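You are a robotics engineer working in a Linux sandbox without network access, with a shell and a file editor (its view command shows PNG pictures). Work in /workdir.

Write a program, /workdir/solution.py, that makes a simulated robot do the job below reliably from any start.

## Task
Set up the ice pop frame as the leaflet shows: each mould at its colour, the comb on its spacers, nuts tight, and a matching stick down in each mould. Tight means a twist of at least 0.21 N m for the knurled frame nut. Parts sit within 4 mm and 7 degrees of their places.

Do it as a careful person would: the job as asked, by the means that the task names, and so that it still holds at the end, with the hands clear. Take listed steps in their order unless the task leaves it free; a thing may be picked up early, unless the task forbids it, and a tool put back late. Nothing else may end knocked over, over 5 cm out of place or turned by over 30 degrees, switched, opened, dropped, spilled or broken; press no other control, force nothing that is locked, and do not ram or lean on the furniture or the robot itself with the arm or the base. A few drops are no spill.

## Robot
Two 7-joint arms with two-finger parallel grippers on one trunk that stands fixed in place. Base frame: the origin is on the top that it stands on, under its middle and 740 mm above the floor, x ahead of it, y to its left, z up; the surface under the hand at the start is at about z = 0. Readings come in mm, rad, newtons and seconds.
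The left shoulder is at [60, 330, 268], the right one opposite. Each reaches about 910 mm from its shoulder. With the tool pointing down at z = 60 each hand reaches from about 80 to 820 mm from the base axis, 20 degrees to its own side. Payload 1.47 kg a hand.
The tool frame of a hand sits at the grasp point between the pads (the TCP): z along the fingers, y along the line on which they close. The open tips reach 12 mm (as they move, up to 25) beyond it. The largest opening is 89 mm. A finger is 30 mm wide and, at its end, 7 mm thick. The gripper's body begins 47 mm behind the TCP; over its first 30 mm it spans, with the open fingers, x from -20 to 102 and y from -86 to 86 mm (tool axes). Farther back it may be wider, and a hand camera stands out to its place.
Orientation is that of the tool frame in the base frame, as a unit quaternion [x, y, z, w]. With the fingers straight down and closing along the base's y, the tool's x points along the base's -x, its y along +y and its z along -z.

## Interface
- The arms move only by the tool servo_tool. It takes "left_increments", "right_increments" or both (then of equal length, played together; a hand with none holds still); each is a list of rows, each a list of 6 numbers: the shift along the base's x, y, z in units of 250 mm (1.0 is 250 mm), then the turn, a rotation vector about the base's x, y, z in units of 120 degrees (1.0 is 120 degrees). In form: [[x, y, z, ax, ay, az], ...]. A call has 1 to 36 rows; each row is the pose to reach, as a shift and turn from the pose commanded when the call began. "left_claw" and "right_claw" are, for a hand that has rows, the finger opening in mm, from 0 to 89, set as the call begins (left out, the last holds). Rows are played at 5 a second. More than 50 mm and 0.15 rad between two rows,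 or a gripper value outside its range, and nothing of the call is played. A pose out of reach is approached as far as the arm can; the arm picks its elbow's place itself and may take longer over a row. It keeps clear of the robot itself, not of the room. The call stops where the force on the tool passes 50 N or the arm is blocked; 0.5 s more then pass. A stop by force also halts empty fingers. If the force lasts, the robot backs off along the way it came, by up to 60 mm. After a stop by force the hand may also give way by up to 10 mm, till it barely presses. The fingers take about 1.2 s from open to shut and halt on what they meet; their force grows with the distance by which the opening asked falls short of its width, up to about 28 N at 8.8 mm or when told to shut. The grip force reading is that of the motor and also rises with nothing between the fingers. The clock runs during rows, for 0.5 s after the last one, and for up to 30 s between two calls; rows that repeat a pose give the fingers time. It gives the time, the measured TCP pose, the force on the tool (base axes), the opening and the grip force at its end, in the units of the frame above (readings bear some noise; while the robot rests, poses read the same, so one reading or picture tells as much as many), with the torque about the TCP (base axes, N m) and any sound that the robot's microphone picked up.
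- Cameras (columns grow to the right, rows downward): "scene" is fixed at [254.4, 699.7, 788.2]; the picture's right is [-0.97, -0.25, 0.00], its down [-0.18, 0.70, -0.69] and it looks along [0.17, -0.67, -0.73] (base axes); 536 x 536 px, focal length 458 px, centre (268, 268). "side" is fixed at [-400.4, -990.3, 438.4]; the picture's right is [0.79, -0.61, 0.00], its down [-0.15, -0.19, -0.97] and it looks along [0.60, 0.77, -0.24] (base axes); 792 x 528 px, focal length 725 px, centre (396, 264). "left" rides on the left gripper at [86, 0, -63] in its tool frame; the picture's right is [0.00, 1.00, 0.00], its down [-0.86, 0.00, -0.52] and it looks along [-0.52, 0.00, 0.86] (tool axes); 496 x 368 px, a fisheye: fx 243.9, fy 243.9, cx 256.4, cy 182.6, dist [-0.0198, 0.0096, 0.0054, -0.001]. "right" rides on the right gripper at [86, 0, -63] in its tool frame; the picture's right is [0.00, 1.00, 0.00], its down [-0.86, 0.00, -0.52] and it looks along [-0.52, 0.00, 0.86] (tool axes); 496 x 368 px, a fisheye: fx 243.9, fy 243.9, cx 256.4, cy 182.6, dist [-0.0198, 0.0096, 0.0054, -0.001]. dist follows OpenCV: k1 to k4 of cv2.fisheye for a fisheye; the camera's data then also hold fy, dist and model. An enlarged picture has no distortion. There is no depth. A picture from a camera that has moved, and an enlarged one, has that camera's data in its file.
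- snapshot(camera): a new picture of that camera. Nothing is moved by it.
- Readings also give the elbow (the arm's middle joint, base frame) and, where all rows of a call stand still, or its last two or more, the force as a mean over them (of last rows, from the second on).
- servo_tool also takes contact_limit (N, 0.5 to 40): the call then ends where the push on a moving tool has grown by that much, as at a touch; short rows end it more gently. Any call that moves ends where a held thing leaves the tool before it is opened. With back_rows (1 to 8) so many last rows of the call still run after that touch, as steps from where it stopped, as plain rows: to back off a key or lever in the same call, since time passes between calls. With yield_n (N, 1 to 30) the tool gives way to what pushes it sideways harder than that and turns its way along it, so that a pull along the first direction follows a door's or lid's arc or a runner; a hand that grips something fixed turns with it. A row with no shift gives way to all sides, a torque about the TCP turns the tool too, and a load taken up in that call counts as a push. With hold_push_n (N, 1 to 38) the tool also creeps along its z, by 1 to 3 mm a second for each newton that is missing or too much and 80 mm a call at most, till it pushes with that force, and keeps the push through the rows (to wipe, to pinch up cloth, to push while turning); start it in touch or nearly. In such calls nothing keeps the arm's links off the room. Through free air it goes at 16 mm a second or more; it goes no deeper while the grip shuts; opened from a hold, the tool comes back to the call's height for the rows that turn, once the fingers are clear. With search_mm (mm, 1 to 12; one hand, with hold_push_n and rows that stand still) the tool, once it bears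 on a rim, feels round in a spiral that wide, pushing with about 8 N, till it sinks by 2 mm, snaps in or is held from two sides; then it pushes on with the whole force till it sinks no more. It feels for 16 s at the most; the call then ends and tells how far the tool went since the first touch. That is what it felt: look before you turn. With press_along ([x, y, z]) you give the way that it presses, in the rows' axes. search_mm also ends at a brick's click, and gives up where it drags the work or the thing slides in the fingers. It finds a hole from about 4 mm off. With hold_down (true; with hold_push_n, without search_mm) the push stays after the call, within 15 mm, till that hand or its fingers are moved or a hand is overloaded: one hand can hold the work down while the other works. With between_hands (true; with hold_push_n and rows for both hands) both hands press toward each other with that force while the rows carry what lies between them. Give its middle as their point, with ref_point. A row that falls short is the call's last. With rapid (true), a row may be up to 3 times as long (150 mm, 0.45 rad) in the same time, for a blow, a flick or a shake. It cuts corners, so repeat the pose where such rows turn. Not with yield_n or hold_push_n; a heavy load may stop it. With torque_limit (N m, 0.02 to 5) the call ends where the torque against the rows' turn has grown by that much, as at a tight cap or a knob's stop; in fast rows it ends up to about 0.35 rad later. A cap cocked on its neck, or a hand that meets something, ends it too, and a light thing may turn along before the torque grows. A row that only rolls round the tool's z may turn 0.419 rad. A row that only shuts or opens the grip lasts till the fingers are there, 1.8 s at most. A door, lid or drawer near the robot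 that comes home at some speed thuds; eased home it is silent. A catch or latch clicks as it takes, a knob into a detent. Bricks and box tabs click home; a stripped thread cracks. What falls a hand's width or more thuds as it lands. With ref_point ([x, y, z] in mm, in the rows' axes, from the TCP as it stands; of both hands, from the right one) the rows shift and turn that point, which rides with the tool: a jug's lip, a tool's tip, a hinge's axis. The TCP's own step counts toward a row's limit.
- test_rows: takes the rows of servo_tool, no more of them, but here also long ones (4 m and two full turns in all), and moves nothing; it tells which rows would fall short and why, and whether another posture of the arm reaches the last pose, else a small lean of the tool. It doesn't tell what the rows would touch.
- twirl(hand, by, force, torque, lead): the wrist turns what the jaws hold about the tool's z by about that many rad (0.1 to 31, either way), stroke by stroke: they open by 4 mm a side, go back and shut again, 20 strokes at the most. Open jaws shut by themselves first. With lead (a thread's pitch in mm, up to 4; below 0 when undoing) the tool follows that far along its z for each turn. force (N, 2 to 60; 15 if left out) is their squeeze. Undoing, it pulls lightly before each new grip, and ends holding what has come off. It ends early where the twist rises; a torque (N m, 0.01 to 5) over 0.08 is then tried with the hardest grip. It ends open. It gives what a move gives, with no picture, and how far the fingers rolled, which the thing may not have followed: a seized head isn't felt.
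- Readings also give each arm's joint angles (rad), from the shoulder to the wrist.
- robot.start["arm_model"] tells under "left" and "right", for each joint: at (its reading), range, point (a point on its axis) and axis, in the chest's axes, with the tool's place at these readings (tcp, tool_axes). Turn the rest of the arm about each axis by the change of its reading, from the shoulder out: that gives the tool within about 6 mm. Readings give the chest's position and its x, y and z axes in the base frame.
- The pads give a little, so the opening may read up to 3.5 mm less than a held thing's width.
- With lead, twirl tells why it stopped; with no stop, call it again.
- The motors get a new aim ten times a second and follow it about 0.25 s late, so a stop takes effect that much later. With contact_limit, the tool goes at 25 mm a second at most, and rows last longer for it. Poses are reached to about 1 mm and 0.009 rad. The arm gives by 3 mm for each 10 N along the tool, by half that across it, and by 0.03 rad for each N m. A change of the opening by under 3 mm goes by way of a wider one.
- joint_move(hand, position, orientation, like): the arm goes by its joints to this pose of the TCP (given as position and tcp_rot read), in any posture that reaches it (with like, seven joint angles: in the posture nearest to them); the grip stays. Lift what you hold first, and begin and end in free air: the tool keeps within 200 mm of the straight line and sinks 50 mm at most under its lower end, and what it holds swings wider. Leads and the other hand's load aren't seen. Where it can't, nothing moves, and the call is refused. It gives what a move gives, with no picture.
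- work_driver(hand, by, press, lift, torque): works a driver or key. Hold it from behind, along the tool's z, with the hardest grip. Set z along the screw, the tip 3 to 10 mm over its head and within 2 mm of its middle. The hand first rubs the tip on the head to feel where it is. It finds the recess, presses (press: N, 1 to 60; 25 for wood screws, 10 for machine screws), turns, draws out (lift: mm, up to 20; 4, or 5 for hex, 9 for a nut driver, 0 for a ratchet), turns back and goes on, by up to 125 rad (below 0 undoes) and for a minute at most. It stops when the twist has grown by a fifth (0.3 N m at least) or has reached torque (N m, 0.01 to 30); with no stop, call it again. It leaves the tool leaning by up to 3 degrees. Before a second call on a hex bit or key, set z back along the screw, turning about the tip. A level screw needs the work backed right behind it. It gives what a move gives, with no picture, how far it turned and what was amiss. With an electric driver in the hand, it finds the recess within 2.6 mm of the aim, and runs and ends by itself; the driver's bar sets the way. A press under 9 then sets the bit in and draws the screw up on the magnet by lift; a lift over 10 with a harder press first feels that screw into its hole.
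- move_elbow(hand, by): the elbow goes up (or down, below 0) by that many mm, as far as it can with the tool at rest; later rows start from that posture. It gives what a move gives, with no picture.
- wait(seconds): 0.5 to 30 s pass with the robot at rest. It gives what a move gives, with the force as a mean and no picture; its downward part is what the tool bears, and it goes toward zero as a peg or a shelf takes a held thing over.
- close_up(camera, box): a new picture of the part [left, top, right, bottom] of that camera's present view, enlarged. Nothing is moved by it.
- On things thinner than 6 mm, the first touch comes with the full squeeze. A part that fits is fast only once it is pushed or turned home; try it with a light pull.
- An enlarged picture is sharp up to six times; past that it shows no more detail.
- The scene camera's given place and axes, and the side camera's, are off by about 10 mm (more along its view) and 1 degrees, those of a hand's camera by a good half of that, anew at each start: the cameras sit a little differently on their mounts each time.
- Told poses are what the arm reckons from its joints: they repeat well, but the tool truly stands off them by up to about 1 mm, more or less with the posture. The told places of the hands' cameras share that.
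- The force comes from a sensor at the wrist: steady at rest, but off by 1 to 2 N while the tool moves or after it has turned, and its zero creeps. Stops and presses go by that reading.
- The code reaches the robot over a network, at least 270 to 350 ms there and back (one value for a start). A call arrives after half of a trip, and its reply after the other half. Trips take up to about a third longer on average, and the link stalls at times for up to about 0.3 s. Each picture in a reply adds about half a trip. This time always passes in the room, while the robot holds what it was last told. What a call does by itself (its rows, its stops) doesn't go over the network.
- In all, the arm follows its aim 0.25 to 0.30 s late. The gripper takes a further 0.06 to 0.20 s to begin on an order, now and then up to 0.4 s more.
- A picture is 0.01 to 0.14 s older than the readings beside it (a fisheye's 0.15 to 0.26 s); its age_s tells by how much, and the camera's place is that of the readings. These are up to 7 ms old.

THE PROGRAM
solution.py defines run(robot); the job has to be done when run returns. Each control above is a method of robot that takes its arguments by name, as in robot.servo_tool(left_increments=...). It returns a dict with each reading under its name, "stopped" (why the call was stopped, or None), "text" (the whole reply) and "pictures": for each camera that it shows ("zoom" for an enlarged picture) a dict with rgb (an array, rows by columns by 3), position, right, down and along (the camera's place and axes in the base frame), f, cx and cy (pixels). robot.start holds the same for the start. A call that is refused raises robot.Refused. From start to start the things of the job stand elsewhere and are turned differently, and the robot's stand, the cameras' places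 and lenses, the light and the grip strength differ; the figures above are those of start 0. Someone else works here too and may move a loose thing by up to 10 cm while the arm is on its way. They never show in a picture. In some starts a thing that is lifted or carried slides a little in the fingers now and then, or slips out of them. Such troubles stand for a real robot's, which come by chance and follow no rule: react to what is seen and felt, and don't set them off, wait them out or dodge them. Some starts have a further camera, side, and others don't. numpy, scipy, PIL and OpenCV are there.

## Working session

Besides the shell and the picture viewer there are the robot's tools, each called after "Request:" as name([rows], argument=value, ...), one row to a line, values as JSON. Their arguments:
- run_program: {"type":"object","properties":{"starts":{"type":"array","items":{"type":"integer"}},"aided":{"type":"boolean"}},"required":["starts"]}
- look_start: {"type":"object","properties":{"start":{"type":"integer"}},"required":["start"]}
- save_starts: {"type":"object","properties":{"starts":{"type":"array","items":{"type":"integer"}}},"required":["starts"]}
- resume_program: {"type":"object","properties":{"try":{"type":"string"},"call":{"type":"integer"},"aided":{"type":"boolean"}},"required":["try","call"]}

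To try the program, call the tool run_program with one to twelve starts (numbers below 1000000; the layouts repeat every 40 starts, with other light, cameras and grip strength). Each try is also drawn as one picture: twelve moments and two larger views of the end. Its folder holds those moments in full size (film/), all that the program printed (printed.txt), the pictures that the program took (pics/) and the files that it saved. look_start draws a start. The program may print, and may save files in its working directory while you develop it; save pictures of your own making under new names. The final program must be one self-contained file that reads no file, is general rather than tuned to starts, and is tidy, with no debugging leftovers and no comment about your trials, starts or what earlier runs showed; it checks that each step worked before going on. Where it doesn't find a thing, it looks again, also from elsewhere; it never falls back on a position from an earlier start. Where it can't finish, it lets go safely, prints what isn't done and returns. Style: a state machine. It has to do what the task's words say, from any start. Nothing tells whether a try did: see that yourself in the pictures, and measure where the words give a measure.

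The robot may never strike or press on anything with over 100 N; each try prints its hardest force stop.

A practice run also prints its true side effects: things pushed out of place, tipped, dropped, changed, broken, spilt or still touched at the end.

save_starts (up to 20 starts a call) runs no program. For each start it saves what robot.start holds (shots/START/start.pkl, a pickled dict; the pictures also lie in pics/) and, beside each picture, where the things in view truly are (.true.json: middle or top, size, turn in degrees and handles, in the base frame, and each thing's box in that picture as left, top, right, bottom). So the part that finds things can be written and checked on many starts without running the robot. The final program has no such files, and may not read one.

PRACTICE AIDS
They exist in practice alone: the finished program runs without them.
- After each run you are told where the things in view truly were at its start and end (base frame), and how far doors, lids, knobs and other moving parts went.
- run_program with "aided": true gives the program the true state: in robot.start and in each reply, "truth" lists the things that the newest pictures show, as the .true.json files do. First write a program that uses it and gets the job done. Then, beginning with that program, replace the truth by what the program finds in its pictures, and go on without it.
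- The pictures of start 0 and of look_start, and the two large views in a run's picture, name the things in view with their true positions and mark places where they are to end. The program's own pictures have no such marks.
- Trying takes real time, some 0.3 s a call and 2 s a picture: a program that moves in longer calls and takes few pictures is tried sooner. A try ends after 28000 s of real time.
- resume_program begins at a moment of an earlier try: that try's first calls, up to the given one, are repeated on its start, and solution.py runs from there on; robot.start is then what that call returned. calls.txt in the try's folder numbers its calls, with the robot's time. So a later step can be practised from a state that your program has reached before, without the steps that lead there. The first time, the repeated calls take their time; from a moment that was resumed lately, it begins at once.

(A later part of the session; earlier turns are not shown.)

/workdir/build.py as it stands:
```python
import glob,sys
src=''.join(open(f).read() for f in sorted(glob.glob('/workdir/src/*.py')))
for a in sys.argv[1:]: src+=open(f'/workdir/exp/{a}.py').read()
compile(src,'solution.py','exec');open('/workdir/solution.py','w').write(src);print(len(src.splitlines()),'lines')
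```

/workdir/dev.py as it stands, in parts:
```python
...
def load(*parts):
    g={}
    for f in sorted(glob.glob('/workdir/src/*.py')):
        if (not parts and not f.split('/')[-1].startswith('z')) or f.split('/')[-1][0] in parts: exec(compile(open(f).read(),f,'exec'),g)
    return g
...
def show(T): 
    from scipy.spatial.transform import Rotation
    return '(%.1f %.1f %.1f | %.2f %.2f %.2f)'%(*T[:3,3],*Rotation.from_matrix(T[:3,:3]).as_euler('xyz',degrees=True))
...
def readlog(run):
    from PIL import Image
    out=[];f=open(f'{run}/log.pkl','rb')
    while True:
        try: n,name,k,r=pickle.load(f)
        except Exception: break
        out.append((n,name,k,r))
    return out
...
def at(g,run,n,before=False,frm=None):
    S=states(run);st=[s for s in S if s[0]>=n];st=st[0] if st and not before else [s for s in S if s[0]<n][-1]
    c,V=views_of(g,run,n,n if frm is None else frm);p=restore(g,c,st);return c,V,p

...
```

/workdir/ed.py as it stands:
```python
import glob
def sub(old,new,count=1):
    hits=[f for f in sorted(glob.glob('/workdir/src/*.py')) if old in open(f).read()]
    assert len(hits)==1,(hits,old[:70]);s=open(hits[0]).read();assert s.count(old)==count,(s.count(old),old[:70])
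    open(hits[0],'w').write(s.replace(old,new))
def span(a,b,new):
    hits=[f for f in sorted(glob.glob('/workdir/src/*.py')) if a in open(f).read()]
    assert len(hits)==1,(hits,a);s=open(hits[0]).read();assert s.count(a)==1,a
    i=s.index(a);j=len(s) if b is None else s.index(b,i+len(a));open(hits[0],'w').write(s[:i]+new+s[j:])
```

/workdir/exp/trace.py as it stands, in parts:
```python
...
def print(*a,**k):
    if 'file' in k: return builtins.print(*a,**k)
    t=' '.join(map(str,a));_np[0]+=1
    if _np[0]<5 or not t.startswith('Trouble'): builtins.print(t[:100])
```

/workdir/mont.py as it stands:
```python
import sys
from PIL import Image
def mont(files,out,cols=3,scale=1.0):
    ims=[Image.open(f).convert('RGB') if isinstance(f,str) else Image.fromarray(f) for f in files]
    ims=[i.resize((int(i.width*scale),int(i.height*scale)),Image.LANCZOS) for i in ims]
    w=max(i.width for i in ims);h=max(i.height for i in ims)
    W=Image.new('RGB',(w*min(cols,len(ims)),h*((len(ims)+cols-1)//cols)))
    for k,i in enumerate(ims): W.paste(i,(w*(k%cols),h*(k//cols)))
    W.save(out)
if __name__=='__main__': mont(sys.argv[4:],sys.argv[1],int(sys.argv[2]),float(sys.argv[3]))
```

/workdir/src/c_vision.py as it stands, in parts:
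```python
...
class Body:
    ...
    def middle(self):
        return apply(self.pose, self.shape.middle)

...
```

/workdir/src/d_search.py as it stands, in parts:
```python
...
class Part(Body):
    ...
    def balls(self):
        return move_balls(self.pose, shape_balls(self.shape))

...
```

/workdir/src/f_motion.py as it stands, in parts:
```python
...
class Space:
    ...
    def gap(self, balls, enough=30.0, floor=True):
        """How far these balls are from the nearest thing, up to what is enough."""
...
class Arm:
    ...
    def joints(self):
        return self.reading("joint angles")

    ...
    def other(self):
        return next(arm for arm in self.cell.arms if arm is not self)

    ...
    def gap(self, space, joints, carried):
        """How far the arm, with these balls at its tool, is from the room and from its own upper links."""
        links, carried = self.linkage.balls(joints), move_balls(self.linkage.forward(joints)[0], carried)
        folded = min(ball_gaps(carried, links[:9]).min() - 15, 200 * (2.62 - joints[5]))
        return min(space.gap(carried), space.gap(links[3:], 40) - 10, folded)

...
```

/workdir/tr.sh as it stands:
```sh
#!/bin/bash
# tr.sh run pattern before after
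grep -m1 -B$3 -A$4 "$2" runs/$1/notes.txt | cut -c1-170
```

View /workdir/v/a.png

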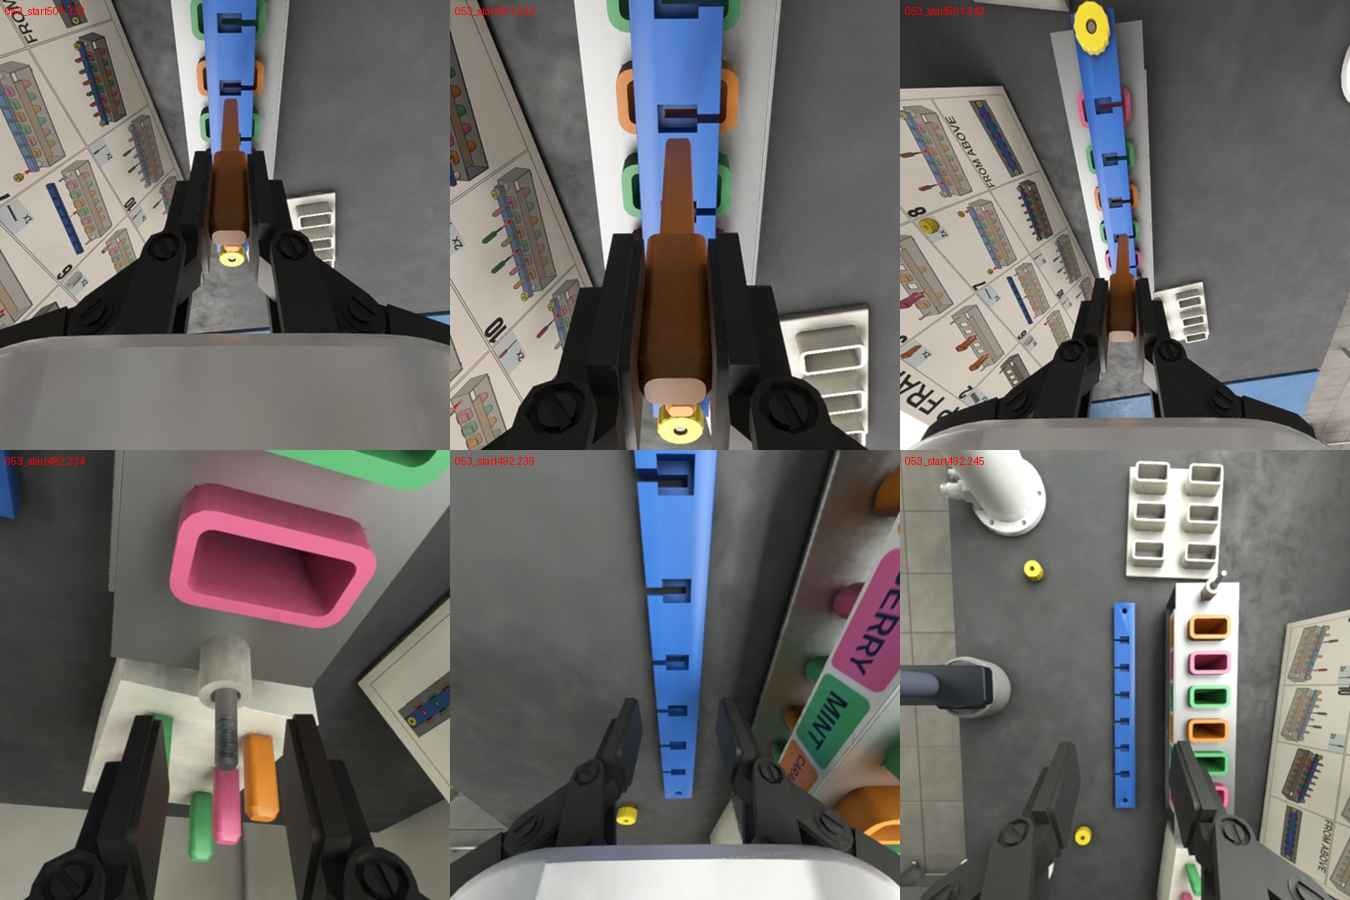

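```bash
cd /workdir && python3 build.py logtail trace
```

```text
2559 lines
```

Request:
run_program(starts=[492,501])

```text
start 492: the program ran to its end; ended at 1055 s after 476 calls; force stops 0; side effects: none; picture: runs/054_start492/film.png
truly, at the start (base frame, mm): ice pop frame middle [378.0, -40.0, 65.0], turned -90.0 degrees; orange pop mould middle [572.0, 181.0, 42.0], turned 126.0 degrees; pink pop mould middle [306.0, 169.0, 44.0], turned 145.0 degrees; green pop mould middle [341.0, 428.0, 13.0], turned 50.0 degrees; orange pop mould middle [303.0, 284.0, 50.0], turned -92.0 degrees; green pop mould middle [473.0, 170.0, 42.0], turned 132.0 degrees; pink pop mould middle [483.0, 337.0, 42.0], turned 25.0 degrees; orange pop stick middle [349.0, -376.0, 62.0], turned -97.0 degrees; pink pop stick middle [415.0, -335.0, 62.0], turned -97.0 degrees; green pop stick middle [409.0, -383.0, 62.0], turned -97.0 degrees; orange pop stick middle [421.0, -288.0, 62.0], turned -97.0 degrees; green pop stick middle [361.0, -280.0, 62.0], turned -97.0 degrees; pink pop stick middle [355.0, -328.0, 62.0], turned -97.0 degrees; stick comb middle [260.0, -36.0, 6.0], turned -90.0 degrees; spacer middle [106.0, 51.0, 11.0], turned 14.0 degrees; spacer middle [107.0, -231.0, 11.0], turned 87.0 degrees
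truly, at the end (base frame, mm): ice pop frame middle [378.0, -40.0, 65.0], turned -90.0 degrees; orange pop mould middle [379.0, -64.0, 52.0], turned 90.0 degrees; pink pop mould middle [380.0, -160.0, 52.0], turned 90.0 degrees; green pop mould middle [379.0, -17.0, 52.0], turned -90.0 degrees; orange pop mould middle [378.0, 80.0, 52.0], turned -90.0 degrees; green pop mould middle [380.0, -112.0, 52.0], turned 90.0 degrees; pink pop mould middle [378.0, 31.0, 52.0], turned 90.0 degrees; orange pop stick middle [379.0, -63.0, 96.0], turned -90.0 degrees; pink pop stick middle [379.0, -159.0, 96.0], turned -90.0 degrees; green pop stick middle [379.0, -111.0, 96.0], turned -90.0 degrees; orange pop stick middle [378.0, 80.0, 96.0], turned -90.0 degrees; green pop stick middle [379.0, -16.0, 96.0], turned -90.0 degrees; pink pop stick middle [378.0, 33.0, 96.0], turned -90.0 degrees; stick comb middle [379.0, -39.0, 108.0], turned -90.0 degrees; spacer middle [378.0, 130.0, 91.0], turned -47.0 degrees; spacer middle [381.0, -211.0, 91.0], turned 140.0 degrees
Trouble in 'grip': the fingers met something on the way to the blue comb
The frame is set up.
t 1054.4 calls 476

start 501: the program ran to its end; ended at 966 s after 407 calls; force stops 0; side effects: none; picture: runs/054_start501/film.png
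truly, at the start (base frame, mm): ice pop frame middle [402.0, 115.0, 65.0], turned -144.0 degrees; orange pop mould middle [686.0, 301.0, 42.0], turned -42.0 degrees; pink pop mould middle [516.0, 353.0, 50.0], turned -134.0 degrees; green pop mould middle [700.0, 502.0, 42.0], turned -18.0 degrees; orange pop mould middle [557.0, 396.0, 50.0], turned -134.0 degrees; green pop mould middle [578.0, 294.0, 50.0], turned -134.0 degrees; pink pop mould middle [765.0, 423.0, 42.0], turned -76.0 degrees; orange pop stick middle [139.0, -121.0, 62.0], turned -154.0 degrees; pink pop stick middle [209.0, -154.0, 62.0], turned -154.0 degrees; green pop stick middle [166.0, -175.0, 62.0], turned -154.0 degrees; orange pop stick middle [252.0, -133.0, 62.0], turned -154.0 degrees; green pop stick middle [226.0, -79.0, 62.0], turned -154.0 degrees; pink pop stick middle [183.0, -100.0, 62.0], turned -154.0 degrees; stick comb middle [284.0, 263.0, 6.0], turned 71.0 degrees; spacer middle [409.0, 429.0, 11.0], turned -18.0 degrees; spacer middle [79.0, 153.0, 11.0], turned -48.0 degrees
truly, at the end (base frame, mm): ice pop frame middle [402.0, 115.0, 65.0], turned -144.0 degrees; orange pop mould middle [500.0, 184.0, 52.0], turned 36.0 degrees; pink pop mould middle [305.0, 44.0, 52.0], turned -145.0 degrees; green pop mould middle [422.0, 128.0, 52.0], turned 36.0 degrees; orange pop mould middle [382.0, 101.0, 52.0], turned -145.0 degrees; green pop mould middle [343.0, 72.0, 52.0], turned -145.0 degrees; pink pop mould middle [460.0, 156.0, 52.0], turned -144.0 degrees; orange pop stick middle [384.0, 100.0, 96.0], turned -144.0 degrees; pink pop stick middle [305.0, 45.0, 96.0], turned -145.0 degrees; green pop stick middle [344.0, 73.0, 96.0], turned -144.0 degrees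; orange pop stick middle [501.0, 184.0, 96.0], turned -145.0 degrees; green pop stick middle [423.0, 128.0, 96.0], turned -144.0 degrees; pink pop stick middle [461.0, 156.0, 96.0], turned -144.0 degrees; stick comb middle [403.0, 114.0, 108.0], turned -144.0 degrees; spacer middle [540.0, 213.0, 91.0], turned 9.0 degrees; spacer middle [264.0, 15.0, 91.0], turned -56.0 degrees
The frame is set up.
t 965.2 calls 407
```

```bash
cd /workdir && ./tr.sh 054_start492 "TROUBLE" 5 10 | cut -c1-220; grep -n "blue comb" runs/051_start412/notes.txt | head -2 | cut -c1-200; n=$(grep TROUBLE runs/054_start492/notes.txt | awk '{print $1}' | head -1); python3 lg.py runs/054_start492 $((n-2)) $((n+2)) | cut -c1-260; grep -n "def hand_balls" -B2 -A28 src/*.py | cut -d- -f3- ; grep -n "def tightness" -A32 src/i_grasp.py | cut -d- -f2-; grep "stick" runs/054_start501/notes.txt | grep "==" | cut -c1-170
```

```text
202   337     frame True [-0.3 -0.5 0.0|-0.0 -0.0 -0.1] 0.92 216
203   343   lower [-0.1 -0.7 0.8|-0.2 -0.1 -0.2] [-0.8  0.6  4. ] [0.01 0.08 0.01]
206   346     frame True [0.0 0.2 0.1|-0.0 -0.0 0.0] 0.97 174
206   346     refit white spacer [0.1 0.4 0.0|0.0 0.0 0.0] 0.99
206   346 == white spacer (107.6 -231.4 0.0|-0.0 -0.0 150.5) left w20/34 p-20 r0 cost 7.9 -> white spacer at +170 mm cpu 0.4
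210   355 TROUBLE travel the left hand would fall short
210   355 == white spacer (107.6 -231.4 0.0|-0.0 -0.0 150.5) right w20/34 p-30 r0 cost 15.4 -> white spacer at +170 mm cpu 1.1
215   366     refit white spacer [0.3 0.4 0.0|0.0 0.0 -0.0] 0.97
217   371   grip 18.8 [0.1 0.3 0.2]
224   376     load [-0.2 0.0 -0.1|-0.2 -0.2 0.1] 0.86 221
224   376     frame True [0.6 0.4 0.5|0.0 0.0 0.1] 0.88 182
225   380 stopped servo_tool stopped in row 7 (right hand): the force on the tool changed by as much as was asked; the commanded pose now lies on the row's line, as far a
225   380   lower [-0.1 0.4 47.9|0.4 0.1 0.2] [-0.6 -0.3  0.8] [0.08 0.01 0.02]
226   382   feel [0.0 0.0 32.3|0.0 0.0 0.0] [-4.6  0.1  7.8] [-0.03  0.13 -0.02]
227   384 stopped servo_tool stopped in row 7 (right hand): the force on the tool changed by as much as was asked; the commanded pose now lies on the row's line, as far a
227   384   lower [-0.8 0.1 6.1|0.1 -0.1 0.0] [-0.4  0.5 -0.4] [0.03 0.   0.  ]
87:298   507 == blue comb (259.6 -36.1 0.0|-0.0 0.0 -90.0) left w36/50 p0 r0 cost 5.5 -> blue comb at +0 mm cpu 0.0
88:303   512     refit blue comb [0.6 -0.2 0.0|0.0 -0.0 0.0] 1.01
208 352.6 servo_tool right {} rows 20 err [ 1.2  0.2 -0.1] [ 0.1  0.  -0.3] pos [-177.7, -743.2, 276.6] F [0.5, -0.6, 0.2] M [0.09, 0.04, 0.01] g 70.0 0.1 
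209 354.8 joint_move right {}  pos [-178.5, -743.2, 277.0] F [0.2, -0.4, 0.0] M [0.07, 0.02, 0.01] g 70.0 0.1 
210 test_rows left left hand would fall short: row 23, 24, 25, 26, 27 (row 23: the arm would meet the other arm; short by 26.0 mm and 0.14 rad; another posture of the arm reaches the last pose)
211 357.8 servo_tool right {'right_claw': 34.0} rows 1 err [0. 0. 0.] [0. 0. 0.] pos [-178.5, -743.2, 277.0] F [0.3, -0.1, 0.2] M [0.01, 0.05, 0.0] g 34.0 0.0 
212 test_rows right 

@functools.cache
src/b_models.py:105:def hand_balls(opening):
    """Balls (x, y, z, radius) that cover a hand, in the tool frame."""
    link = np.linspace([6, opening / 2 + 12, tip_reach(opening) - 47, 7.5],
                       [6, 47 + 0.37 * opening, -37 - 0.35 * opening, 6.5], 5)
    links = [link * [x, y, 1, 1] for x in (-1, 1) for y in (-1, 1)]
    return np.vstack([move_balls(pose, FINGER_BALLS) for pose in finger_poses(opening)] + links + [PALM_BALLS])


def move_balls(pose, balls):
    return np.c_[apply(pose, balls[:, :3]), balls[:, 3]]


@functools.cache
def shape_balls(shape):
    """Balls that cover a shape's boxes."""
    balls = []
    for pose, half, _ in shape.boxes:
        counts = np.ceil(half / 9.5).astype(int)
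        cells = itertools.product(*[(2 * np.arange(n) + 1 - n) / n for n in counts])
        balls += [[*apply(pose, half * cell), 0.85 * norm(half / counts)] for cell in cells]
    return np.array(balls)


class Kind:
    """A kind of loose part.

    Its rests are the turns by which it may lie, and its likenesses the half turns that keep its outline. It is
    gripped at one height, across one of its widths (by the hand's yaw), with the tips one of its depths beyond.
    """
157:    def tightness(self, arm, grip, pose, rise=0.0):
        """A cost for how little room the arm has at this pose, on its way out, and so far above; endless for none."""
        key = arm.hand, grip.opening, rise, np.int32(np.rint(100 * pose)).tobytes()
            self.known[key] = self.weigh(arm, grip, pose, rise)

    def weigh(self, arm, grip, pose, rise):
        balls = hand_balls(grip.opening)
        stages = [(0, balls), (0, hand_balls(grip.width)), (12, balls), (25, balls)]
        if any(self.space.gap(move_balls(pose @ shift(-Z * back), hand), 5) < 1 for back, hand in stages):
            return np.inf
        if isinstance(grip, Rake) and self.blade_space.gap(move_balls(pose, grip.blade), 5) < 1.5:
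            return np.inf
        gap = np.inf
        for place in [shift(Z * 8) @ pose, grip.backed_off(pose)] + [shift(Z * rise) @ pose] * bool(rise):
            joints = arm.linkage.posture(place)
            gap = -np.inf if joints is None else min(gap, arm.gap(self.space, joints, balls))
            if gap < 1:
                return np.inf
        hand = move_balls(pose, balls)
        to_trunk = ball_gaps(hand, self.cell.trunk_balls).min()
        to_other = ball_gaps(hand, arm.other.linkage.column()[-1:]).min()
        failures = sum(20 if norm(turn_between(pose, at)) < 0.3 else 6
                       for other, at in self.shunned if arm is other and norm((pose - at)[:3, 3]) < 25)
        return np.square(max(0, 9 - gap) / 2) + max(0, 40 - to_trunk) / 3 + max(0, 110 - to_other) / 12 + failures

    def best_goal(self, arm, grip, pick, goals, rise=0.0, limit=np.inf):
        """The cheapest of these goals (each a cost and a pose) for a part that is held by this grip."""
        lean = lean_cost(-goals[0][1][2, :3] @ grip.in_part[:3, 2])
        options = [(cost + lean + 0.4 * arm.effort(goal @ grip.in_part, pick), goal)
                   for cost, goal in goals if cost + lean < limit]
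        best = limit, None
290   772 == orange stick (138.6 -121.7 4.0|-0.0 0.0 25.9) right w16/30 p0 r0 cost 1.4 -> orange stick at +24 mm cpu 0.1
310   804 == orange stick (251.0 -133.3 4.0|-0.0 0.0 25.9) right w16/30 p0 r0 cost 1.4 -> orange stick at -120 mm cpu 0.0
327   834 == pink stick (208.2 -154.8 4.0|-0.0 0.0 25.9) right w16/30 p0 r0 cost 1.4 -> pink stick at +120 mm cpu 0.0
344   862 == pink stick (181.6 -100.2 4.0|0.0 0.0 25.9) right w16/30 p0 r0 cost 1.2 -> pink stick at -72 mm cpu 0.0
361   892 == green stick (224.5 -79.5 4.0|-0.0 0.0 25.9) right w16/30 p0 r0 cost 1.3 -> green stick at -24 mm cpu 0.0
378   920 == green stick (164.5 -175.4 4.0|-0.0 0.0 25.9) right w16/30 p0 r0 cost 1.4 -> green stick at +72 mm cpu 0.0
```

```bash
cd /workdir && awk '$1>=227 && $1<=275' runs/054_start492/notes.txt | cut -c1-200; python3 lg.py runs/054_start492 225 229 | cut -c1-200;  python3 lg.py runs/054_start492 237 243 | cut -c1-260; grep -n "PALM_BALLS =" -B8 -A10 src/b_models.py | cut -c1-130
```

```text
227   384 stopped servo_tool stopped in row 7 (right hand): the force on the tool changed by as much as was asked; the commanded pose now lies on the row's line, as far along as the tool got
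227   384   lower [-0.8 0.1 6.1|0.1 -0.1 0.0] [-0.4  0.5 -0.4] [0.03 0.   0.  ]
228   386   feel [0.0 0.0 -0.1|0.0 0.0 0.0] [-4.9  0.6  7.9] [-0.1   0.08 -0.05]
229   387   lower [-0.0 0.0 -0.1|-0.1 0.0 -0.1] [-5.9 -0.3 10.9] [-0.12  0.1  -0.05]
232   391     frame True [0.1 -0.0 -0.1|-0.0 -0.0 0.0] 0.87 170
232   391     refit white spacer [0.6 -0.7 0.0|0.0 -0.0 0.0] 0.96
232   391 == blue comb (260.4 -36.2 0.0|-0.0 -0.0 -90.0) right w36/50 p0 r0 cost 5.7 -> blue comb at +0 mm cpu 0.1
239   400     refit blue comb [-0.3 0.4 0.0|-0.0 0.0 0.1] 1.02
240   404 stopped servo_tool stopped in row 4 (right hand): the force on the tool changed by as much as was asked; the commanded pose now lies on the row's line, as far along as the tool got
240   404 TROUBLE grip the fingers met something on the way to the blue comb
254   425     frame True [-0.1 0.1 0.0|-0.0 -0.0 0.0] 0.92 1524
254   425   recover cpu 1.3
262   436     frame True [0.1 0.1 0.1|-0.0 -0.0 -0.0] 0.95 1274
262   436 == blue comb (260.8 -35.7 0.0|0.0 -0.0 -90.0) left w36/43 p0 r0 cost 12.7 -> blue comb at +0 mm cpu 0.1
269   451     refit blue comb [-0.4 -1.2 -0.0|0.0 -0.0 0.1] 1.01
271   456   grip 36.0 [-0.6 -0.2  0.4]
225 379.5 servo_tool right {'contact_limit': 7} rows 15 err [-0.7  0.3 48. ] [0.4 0.1 0.3] pos [375.6, -200.2, 159.9] F [-0.6, -0.3, 0.8] M [0.08, 0.01, 0.02] g 18.8 27.1 stopped in row 7 (right hand)
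226 381.8 servo_tool right {'hold_push_n': 8, 'press_along': [0, 0, -1]} rows 7 err [  0.2   0.4 -15.6] [-0.2 -0.  -0. ] pos [375.8, -199.8, 144.3] F [-4.6, 0.1, 7.8] M [-0.03, 0.13, -0.02] g 18.8 27.
227 384.0 servo_tool right {'contact_limit': 7} rows 8 err [-0.8  0.   6.6] [ 0.1 -0.1  0. ] pos [375.0, -199.8, 118.1] F [-0.4, 0.5, -0.4] M [0.03, 0.0, 0.0] g 18.8 27.0 stopped in row 7 (right hand)
228 386.3 servo_tool right {'hold_push_n': 8, 'press_along': [0, 0, -1]} rows 7 err [ 0.4  0.1 -6.3] [-0.4 -0.  -0.1] pos [375.4, -199.7, 111.8] F [-4.9, 0.6, 7.9] M [-0.1, 0.08, -0.05] g 18.8 27.3 
229 387.3 servo_tool right {'contact_limit': 7} rows 1 err [0.  0.1 0.4] [-0.1  0.  -0.1] pos [375.4, -199.6, 111.8] F [-5.9, -0.3, 10.9] M [-0.12, 0.1, -0.05] g 18.8 27.5 
237 400.5 servo_tool right {'right_claw': 50.0} rows 1 err [0.6 0.2 0.2] [-0.  -0.   0.1] pos [261.1, -36.4, 64.4] F [-1.3, -0.1, 0.3] M [0.01, -0.2, -0.01] g 49.6 0.1 
238 test_rows right 
239 close_up right 
240 403.9 servo_tool right {'contact_limit': 5} rows 4 err [-0.4  0.   3.1] [ 0.1 -0.1 -0.1] pos [260.2, -35.9, 32.5] F [0.0, -0.3, -0.4] M [0.05, 0.01, 0.0] g 49.6 0.0 stopped in row 4 (right hand): the force on the tool changed
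241 406.1 wait right {'seconds': 1.5}  pos [260.3, -35.9, 32.6] F [-0.5, -0.8, 0.2] M [0.1, -0.06, -0.01] g 49.6 0.1 
242 409.0 servo_tool right {'contact_limit': 10} rows 2 err [-0.5  0.6  0.2] [-0.  -0.   0.1] pos [259.8, -35.4, 82.8] F [-0.5, 0.2, -0.1] M [-0.03, -0.07, 0.0] g 49.6 0.0 
243 test_rows right 
90-    return [turn(Z * side) @ shift([0, opening / 2, tip_reach(opening)]) for side in (0, np.pi)]
91-
92-
93-NO_BALLS = np.zeros((0, 4))
94-FINGER_BALLS = np.array(
95-    [[x, 3.7, z, 3.7] for x in (-11.3, -3.8, 3.8, 11.3) for z in (-3.7, -10)]
96-    + [[x, 3.7, z, 3.7] for x in (-11.3, 11.3) for z in (-17, -24, -31, -37)]
97-    + [[x, 9.5, z, 5] for x in (-3.3, 3.3) for z in (-14, -22, -30, -38)])
98:PALM_BALLS = np.array(
99-    [[0, y, -66, 22] for y in (-31, -10, 10, 31)] + [[0, y, -98, 29] for y in (-20, 20)]
100-    + [[-38, 0, -92, 20], [-38, 0, -112, 20], [95, 0, -83, 23], [68, 0, -106, 9], [52, 0, -117, 9]]
101-    + [[0, 0, z, 43] for z in (-135, -170, -205, -245)])
102-
103-
104-@functools.cache
105-def hand_balls(opening):
106-    """Balls (x, y, z, radius) that cover a hand, in the tool frame."""
107-    link = np.linspace([6, opening / 2 + 12, tip_reach(opening) - 47, 7.5],
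108-                       [6, 47 + 0.37 * opening, -37 - 0.35 * opening, 6.5], 5)
```

```bash
cd /workdir && python3 -W ignore - <<'EOF'
from dev import *
g=load();c,V,p=at(g,'runs/054_start492',240,True)
a=c.arms[1];print(show(a.pose),a.opening,a.joints.round(2),g['tip_reach'](49.6))
hb=g['hand_balls'](49.6);B=g['move_balls'](a.pose,hb)
for t in c.things:
    S=g['Space']([t]);gs=[S.gap(B[k:k+1],floor=False) for k in range(len(B))];k=int(np.argmin(gs))
    L=a.linkage.balls(a.joints);gl=S.gap(L,60,floor=False)
    if gs[k]<25 or gl<50: print(t.colour,t.middle.round(),round(gs[k],1),hb[k].round(1),B[k].round(1),round(gl,1))
print('other',g['ball_gaps'](a.balls(a.joints),a.other.balls(a.other.joints)).min(),'stand',g['ball_gaps'](a.balls(a.joints),g['STAND_BALLS']).min())
L=readlog('runs/054_start492')
for e in L:
    if e[0] in(225,240): print(np.round(np.array(e[2]['right_increments'])[:,:3]*250,1).tolist(),e[3]['text'][:420])
EOF
grep -h "stopped in row" runs/05[124]*/notes.txt runs/04[78]*/notes.txt | grep "force on the tool changed" | wc -l; grep -l "fingers met something" runs/04*/printed.txt runs/05*/printed.txt
```

```text
(260.2 -35.9 32.5 | 180.00 -0.16 90.00) 49.6 [ 0.29  0.06  0.66  2.66 -0.09  0.43 -0.54] 22.68168562223498
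None [379. -40.  65.] 3.4 [  6.   65.4 -54.4   6.5] [325.6 -30.1  86.9   6.5] 60.0
blue [260. -36.   6.] 6.8 [ 11.3 -28.5  19.    3.7] [231.7 -24.5  13.6   3.7] 60.0
orange [380. -65.  52.] 23.2 [ -6.   65.4 -54.4   6.5] [325.6 -42.1  86.8   6.5] 60.0
green [380. -17.  52.] 20.4 [  6.   65.4 -54.4   6.5] [325.6 -30.1  86.9   6.5] 60.0
other 238.98463959368235 stand 149.88071856084255
[[0.6, 0.5, -13.8], [0.6, 0.5, -15.8], [0.6, 0.5, -17.8], [0.6, 0.5, -19.8], [0.6, 0.5, -21.8], [0.6, 0.5, -26.8], [0.6, 0.5, -31.8], [0.6, 0.5, -36.8], [0.6, 0.5, -41.8], [0.6, 0.5, -46.8], [0.6, 0.5, -51.8], [0.6, 0.5, -56.8], [0.6, 0.5, -61.8], [0.6, 0.5, -66.3], [0.6, 0.5, -68.3]] t: 379.5
left_position: [379.0, 129.3, 153.3]
left_tcp_rot: [0.819, -0.574, 0.004, 0.003]
left_wrist_force: [0.2, -0.1, 0.1]
left_moment: [0.02, 0.03, 0.0]
left_gripper_width: 33.5
left_gripper_force: 0.1
left_joint angles: [0.501, -0.215, 0.058, 2.498, 0.024, 0.85, -0.681]
left_elbow: [49.1, 333.2, 565.2]
right_position: [375.6, -200.2, 159.9]
right_tcp_rot: [0.516, 0.818, -0.137, 0.214]
right_wrist_force: [-0.6, -0
[[-0.5, 0.5, -8.0], [-0.5, 0.5, -28.0], [-0.5, 0.5, -32.0], [-0.5, 0.5, -35.0]] t: 403.9
left_position: [426.1, 637.2, 276.3]
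left_tcp_rot: [1.0, 0.01, 0.0, 0.001]
left_wrist_force: [0.1, 0.0, -0.1]
left_moment: [0.01, 0.0, 0.01]
left_gripper_width: 33.5
left_gripper_force: 0.0
left_joint angles: [-0.14, 0.002, -0.559, 1.901, 0.002, 1.241, -0.681]
left_elbow: [100.9, 364.0, 561.1]
right_position: [260.2, -35.9, 32.5]
right_tcp_rot: [0.707, 0.707, 0.001, -0.001]
right_wrist_force: [0.0, -0.3, -0.
117
runs/044_start354/printed.txt
runs/048_start433/printed.txt
runs/053_start492/printed.txt
runs/054_start492/printed.txt
```

```bash
cd /workdir && cat d76.py | head -50
```

```text
# offline plan of the whole job on every layout from its surveyed state
from dev import *
import time,sys,os,re
g=load();globals().update(g)
runs={}
for d in sorted(os.listdir('runs')):
    m=re.match(r'(\d+)_start(\d+)$',d)
    if m and int(m[1]) in (39,40,43,44,46,47,48): runs[int(m[2])%40]='runs/'+d
def put(arm,pose):
    sp=arm.cell.space(arm.load);end=arm.linkage.posture(pose)
    ok=end is not None and (arm.route(end,sp) or arm.detour(end,sp))
    if end is not None: arm.cell.readings.update({arm.hand+'_position':pose[:3,3],arm.hand+'_tcp_rot':Rotation.from_matrix(pose[:3,:3]).as_quat(),arm.hand+'_joint angles':end})
    return '' if ok else ' NOWAY'
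for lay in eval(sys.argv[1]):
    run=runs[lay];n=[s[0] for s in states(run) if s[1]=='survey'][-1]
    c,V,p=at(g,run,n);seats=c.seats=seats_for(c,labels(run));out=[]
    for k in range(40):
        todo=[s for s in seats if not s.done]
        if not todo: break
        todo=[s for s in todo if (s.kind,s.colour)==(todo[0].kind,todo[0].colour)]
        parts=[p for p in c.parts(todo[0].kind,todo[0].colour) if not p.seat or p.seat in todo]
        try: tr=next_transfer(c,parts,todo,[])
        except Exception as e: out.append('FAIL %s'%e);break
        if tr.errand: e=tr.errand;out.append('RAKE %s %.0f'%(e.part.kind.name,tr.cost));e.part.pose=e.goal;continue
        p,arm=tr.part,tr.arm;c.readings[arm.hand+'_gripper_width']=tr.grip.opening
        w=put(arm,tr.grip.backed_off(tr.pick))
        if p.seat: p.seat.tight=True
        p.pose=shift(-Z*tr.early)@tr.goal;p.at_rest=p.set_aside=True
        w+=put(arm,tr.grip.backed_off(tr.goal@tr.grip.in_part))
        if not tr.seat or tr.cost>25 or w: out.append('%s%s %.0f%s'%(p.kind.name,'' if tr.seat else '(drag)' if isinstance(tr.grip,Hook) else '(aside)',tr.cost,w))
        if tr.seat: tr.seat.take(p)
    print(lay,'; '.join(out),flush=True)
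```

```bash
cd /workdir && grep -n "0.37 \* opening" src/*.py; diff -rq src bak/src15; md5sum solution.py bak/final_053.py; ls runs | tail -3; ls -la v/plan_* 2>/dev/null; pgrep -af d76
```

```text
src/b_models.py:108:                       [6, 47 + 0.37 * opening, -37 - 0.35 * opening, 6.5], 5)
ff1cadaa8276f4ad87b490c7b93db0f9  solution.py
6e652bfba88e63f8870f30fc5cde4016  bak/final_053.py
053_start501
054_start492
054_start501
```

```bash
cd /workdir && export OMP_NUM_THREADS=1 && (python3 -W ignore d76.py "range(40)" > v/plan_old.txt 2>&1 &) ; sleep 8; python3 - <<'EOF'
from ed import *
sub('[6, 47 + 0.37 * opening, -37','[6, 50 + 0.37 * opening, -37')
EOF
timeout 550 python3 -W ignore d76.py "range(40)" > v/plan_new.txt 2>&1; sleep 5; wc -l v/plan_*.txt; diff v/plan_old.txt v/plan_new.txt | cut -c1-200; grep -c "FAIL\|NOWAY" v/plan_*.txt
```

```text
  40 v/plan_new.txt
  40 v/plan_old.txt
  80 total
6c6
< 5 comb(drag) 16; nut 43
---
> 5 comb(drag) 17; nut 43
8c8
< 7 comb(drag) 2
---
> 7 comb(drag) 3
12,13c12,13
< 11 comb(drag) 4
< 12 mould(aside) 22
---
> 11 comb(drag) 5
> 12 mould(aside) 22; comb(drag) 3
15,16c15,16
< 14 
< 15 spacer 26; spacer 31; nut 28
---
> 14 comb(drag) 14; nut 25
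> 15 spacer 26; spacer 31; comb(drag) 2; nut 28
20c20
< 19 mould(aside) 19; comb(drag) 2
---
> 19 mould(aside) 19; comb(drag) 3
24,25c24,25
< 23 comb(drag) 3
< 24 comb(drag) 14
---
> 23 comb(drag) 4
> 24 comb(drag) 15
30c30
< 29 comb(drag) 2
---
> 29 comb(drag) 3
32c32
< 31 comb 50
---
> 31 comb(drag) 5
34c34
< 33 comb(drag) 30
---
> 33 comb(drag) 31
38c38
< 37 mould(aside) 20; mould(aside) 22; comb(drag) 3
---
> 37 mould(aside) 20; mould(aside) 22; comb(drag) 4
v/plan_new.txt:0
v/plan_old.txt:0
```

```bash
cd /workdir && python3 build.py logtail trace
```

```text
2559 lines
```

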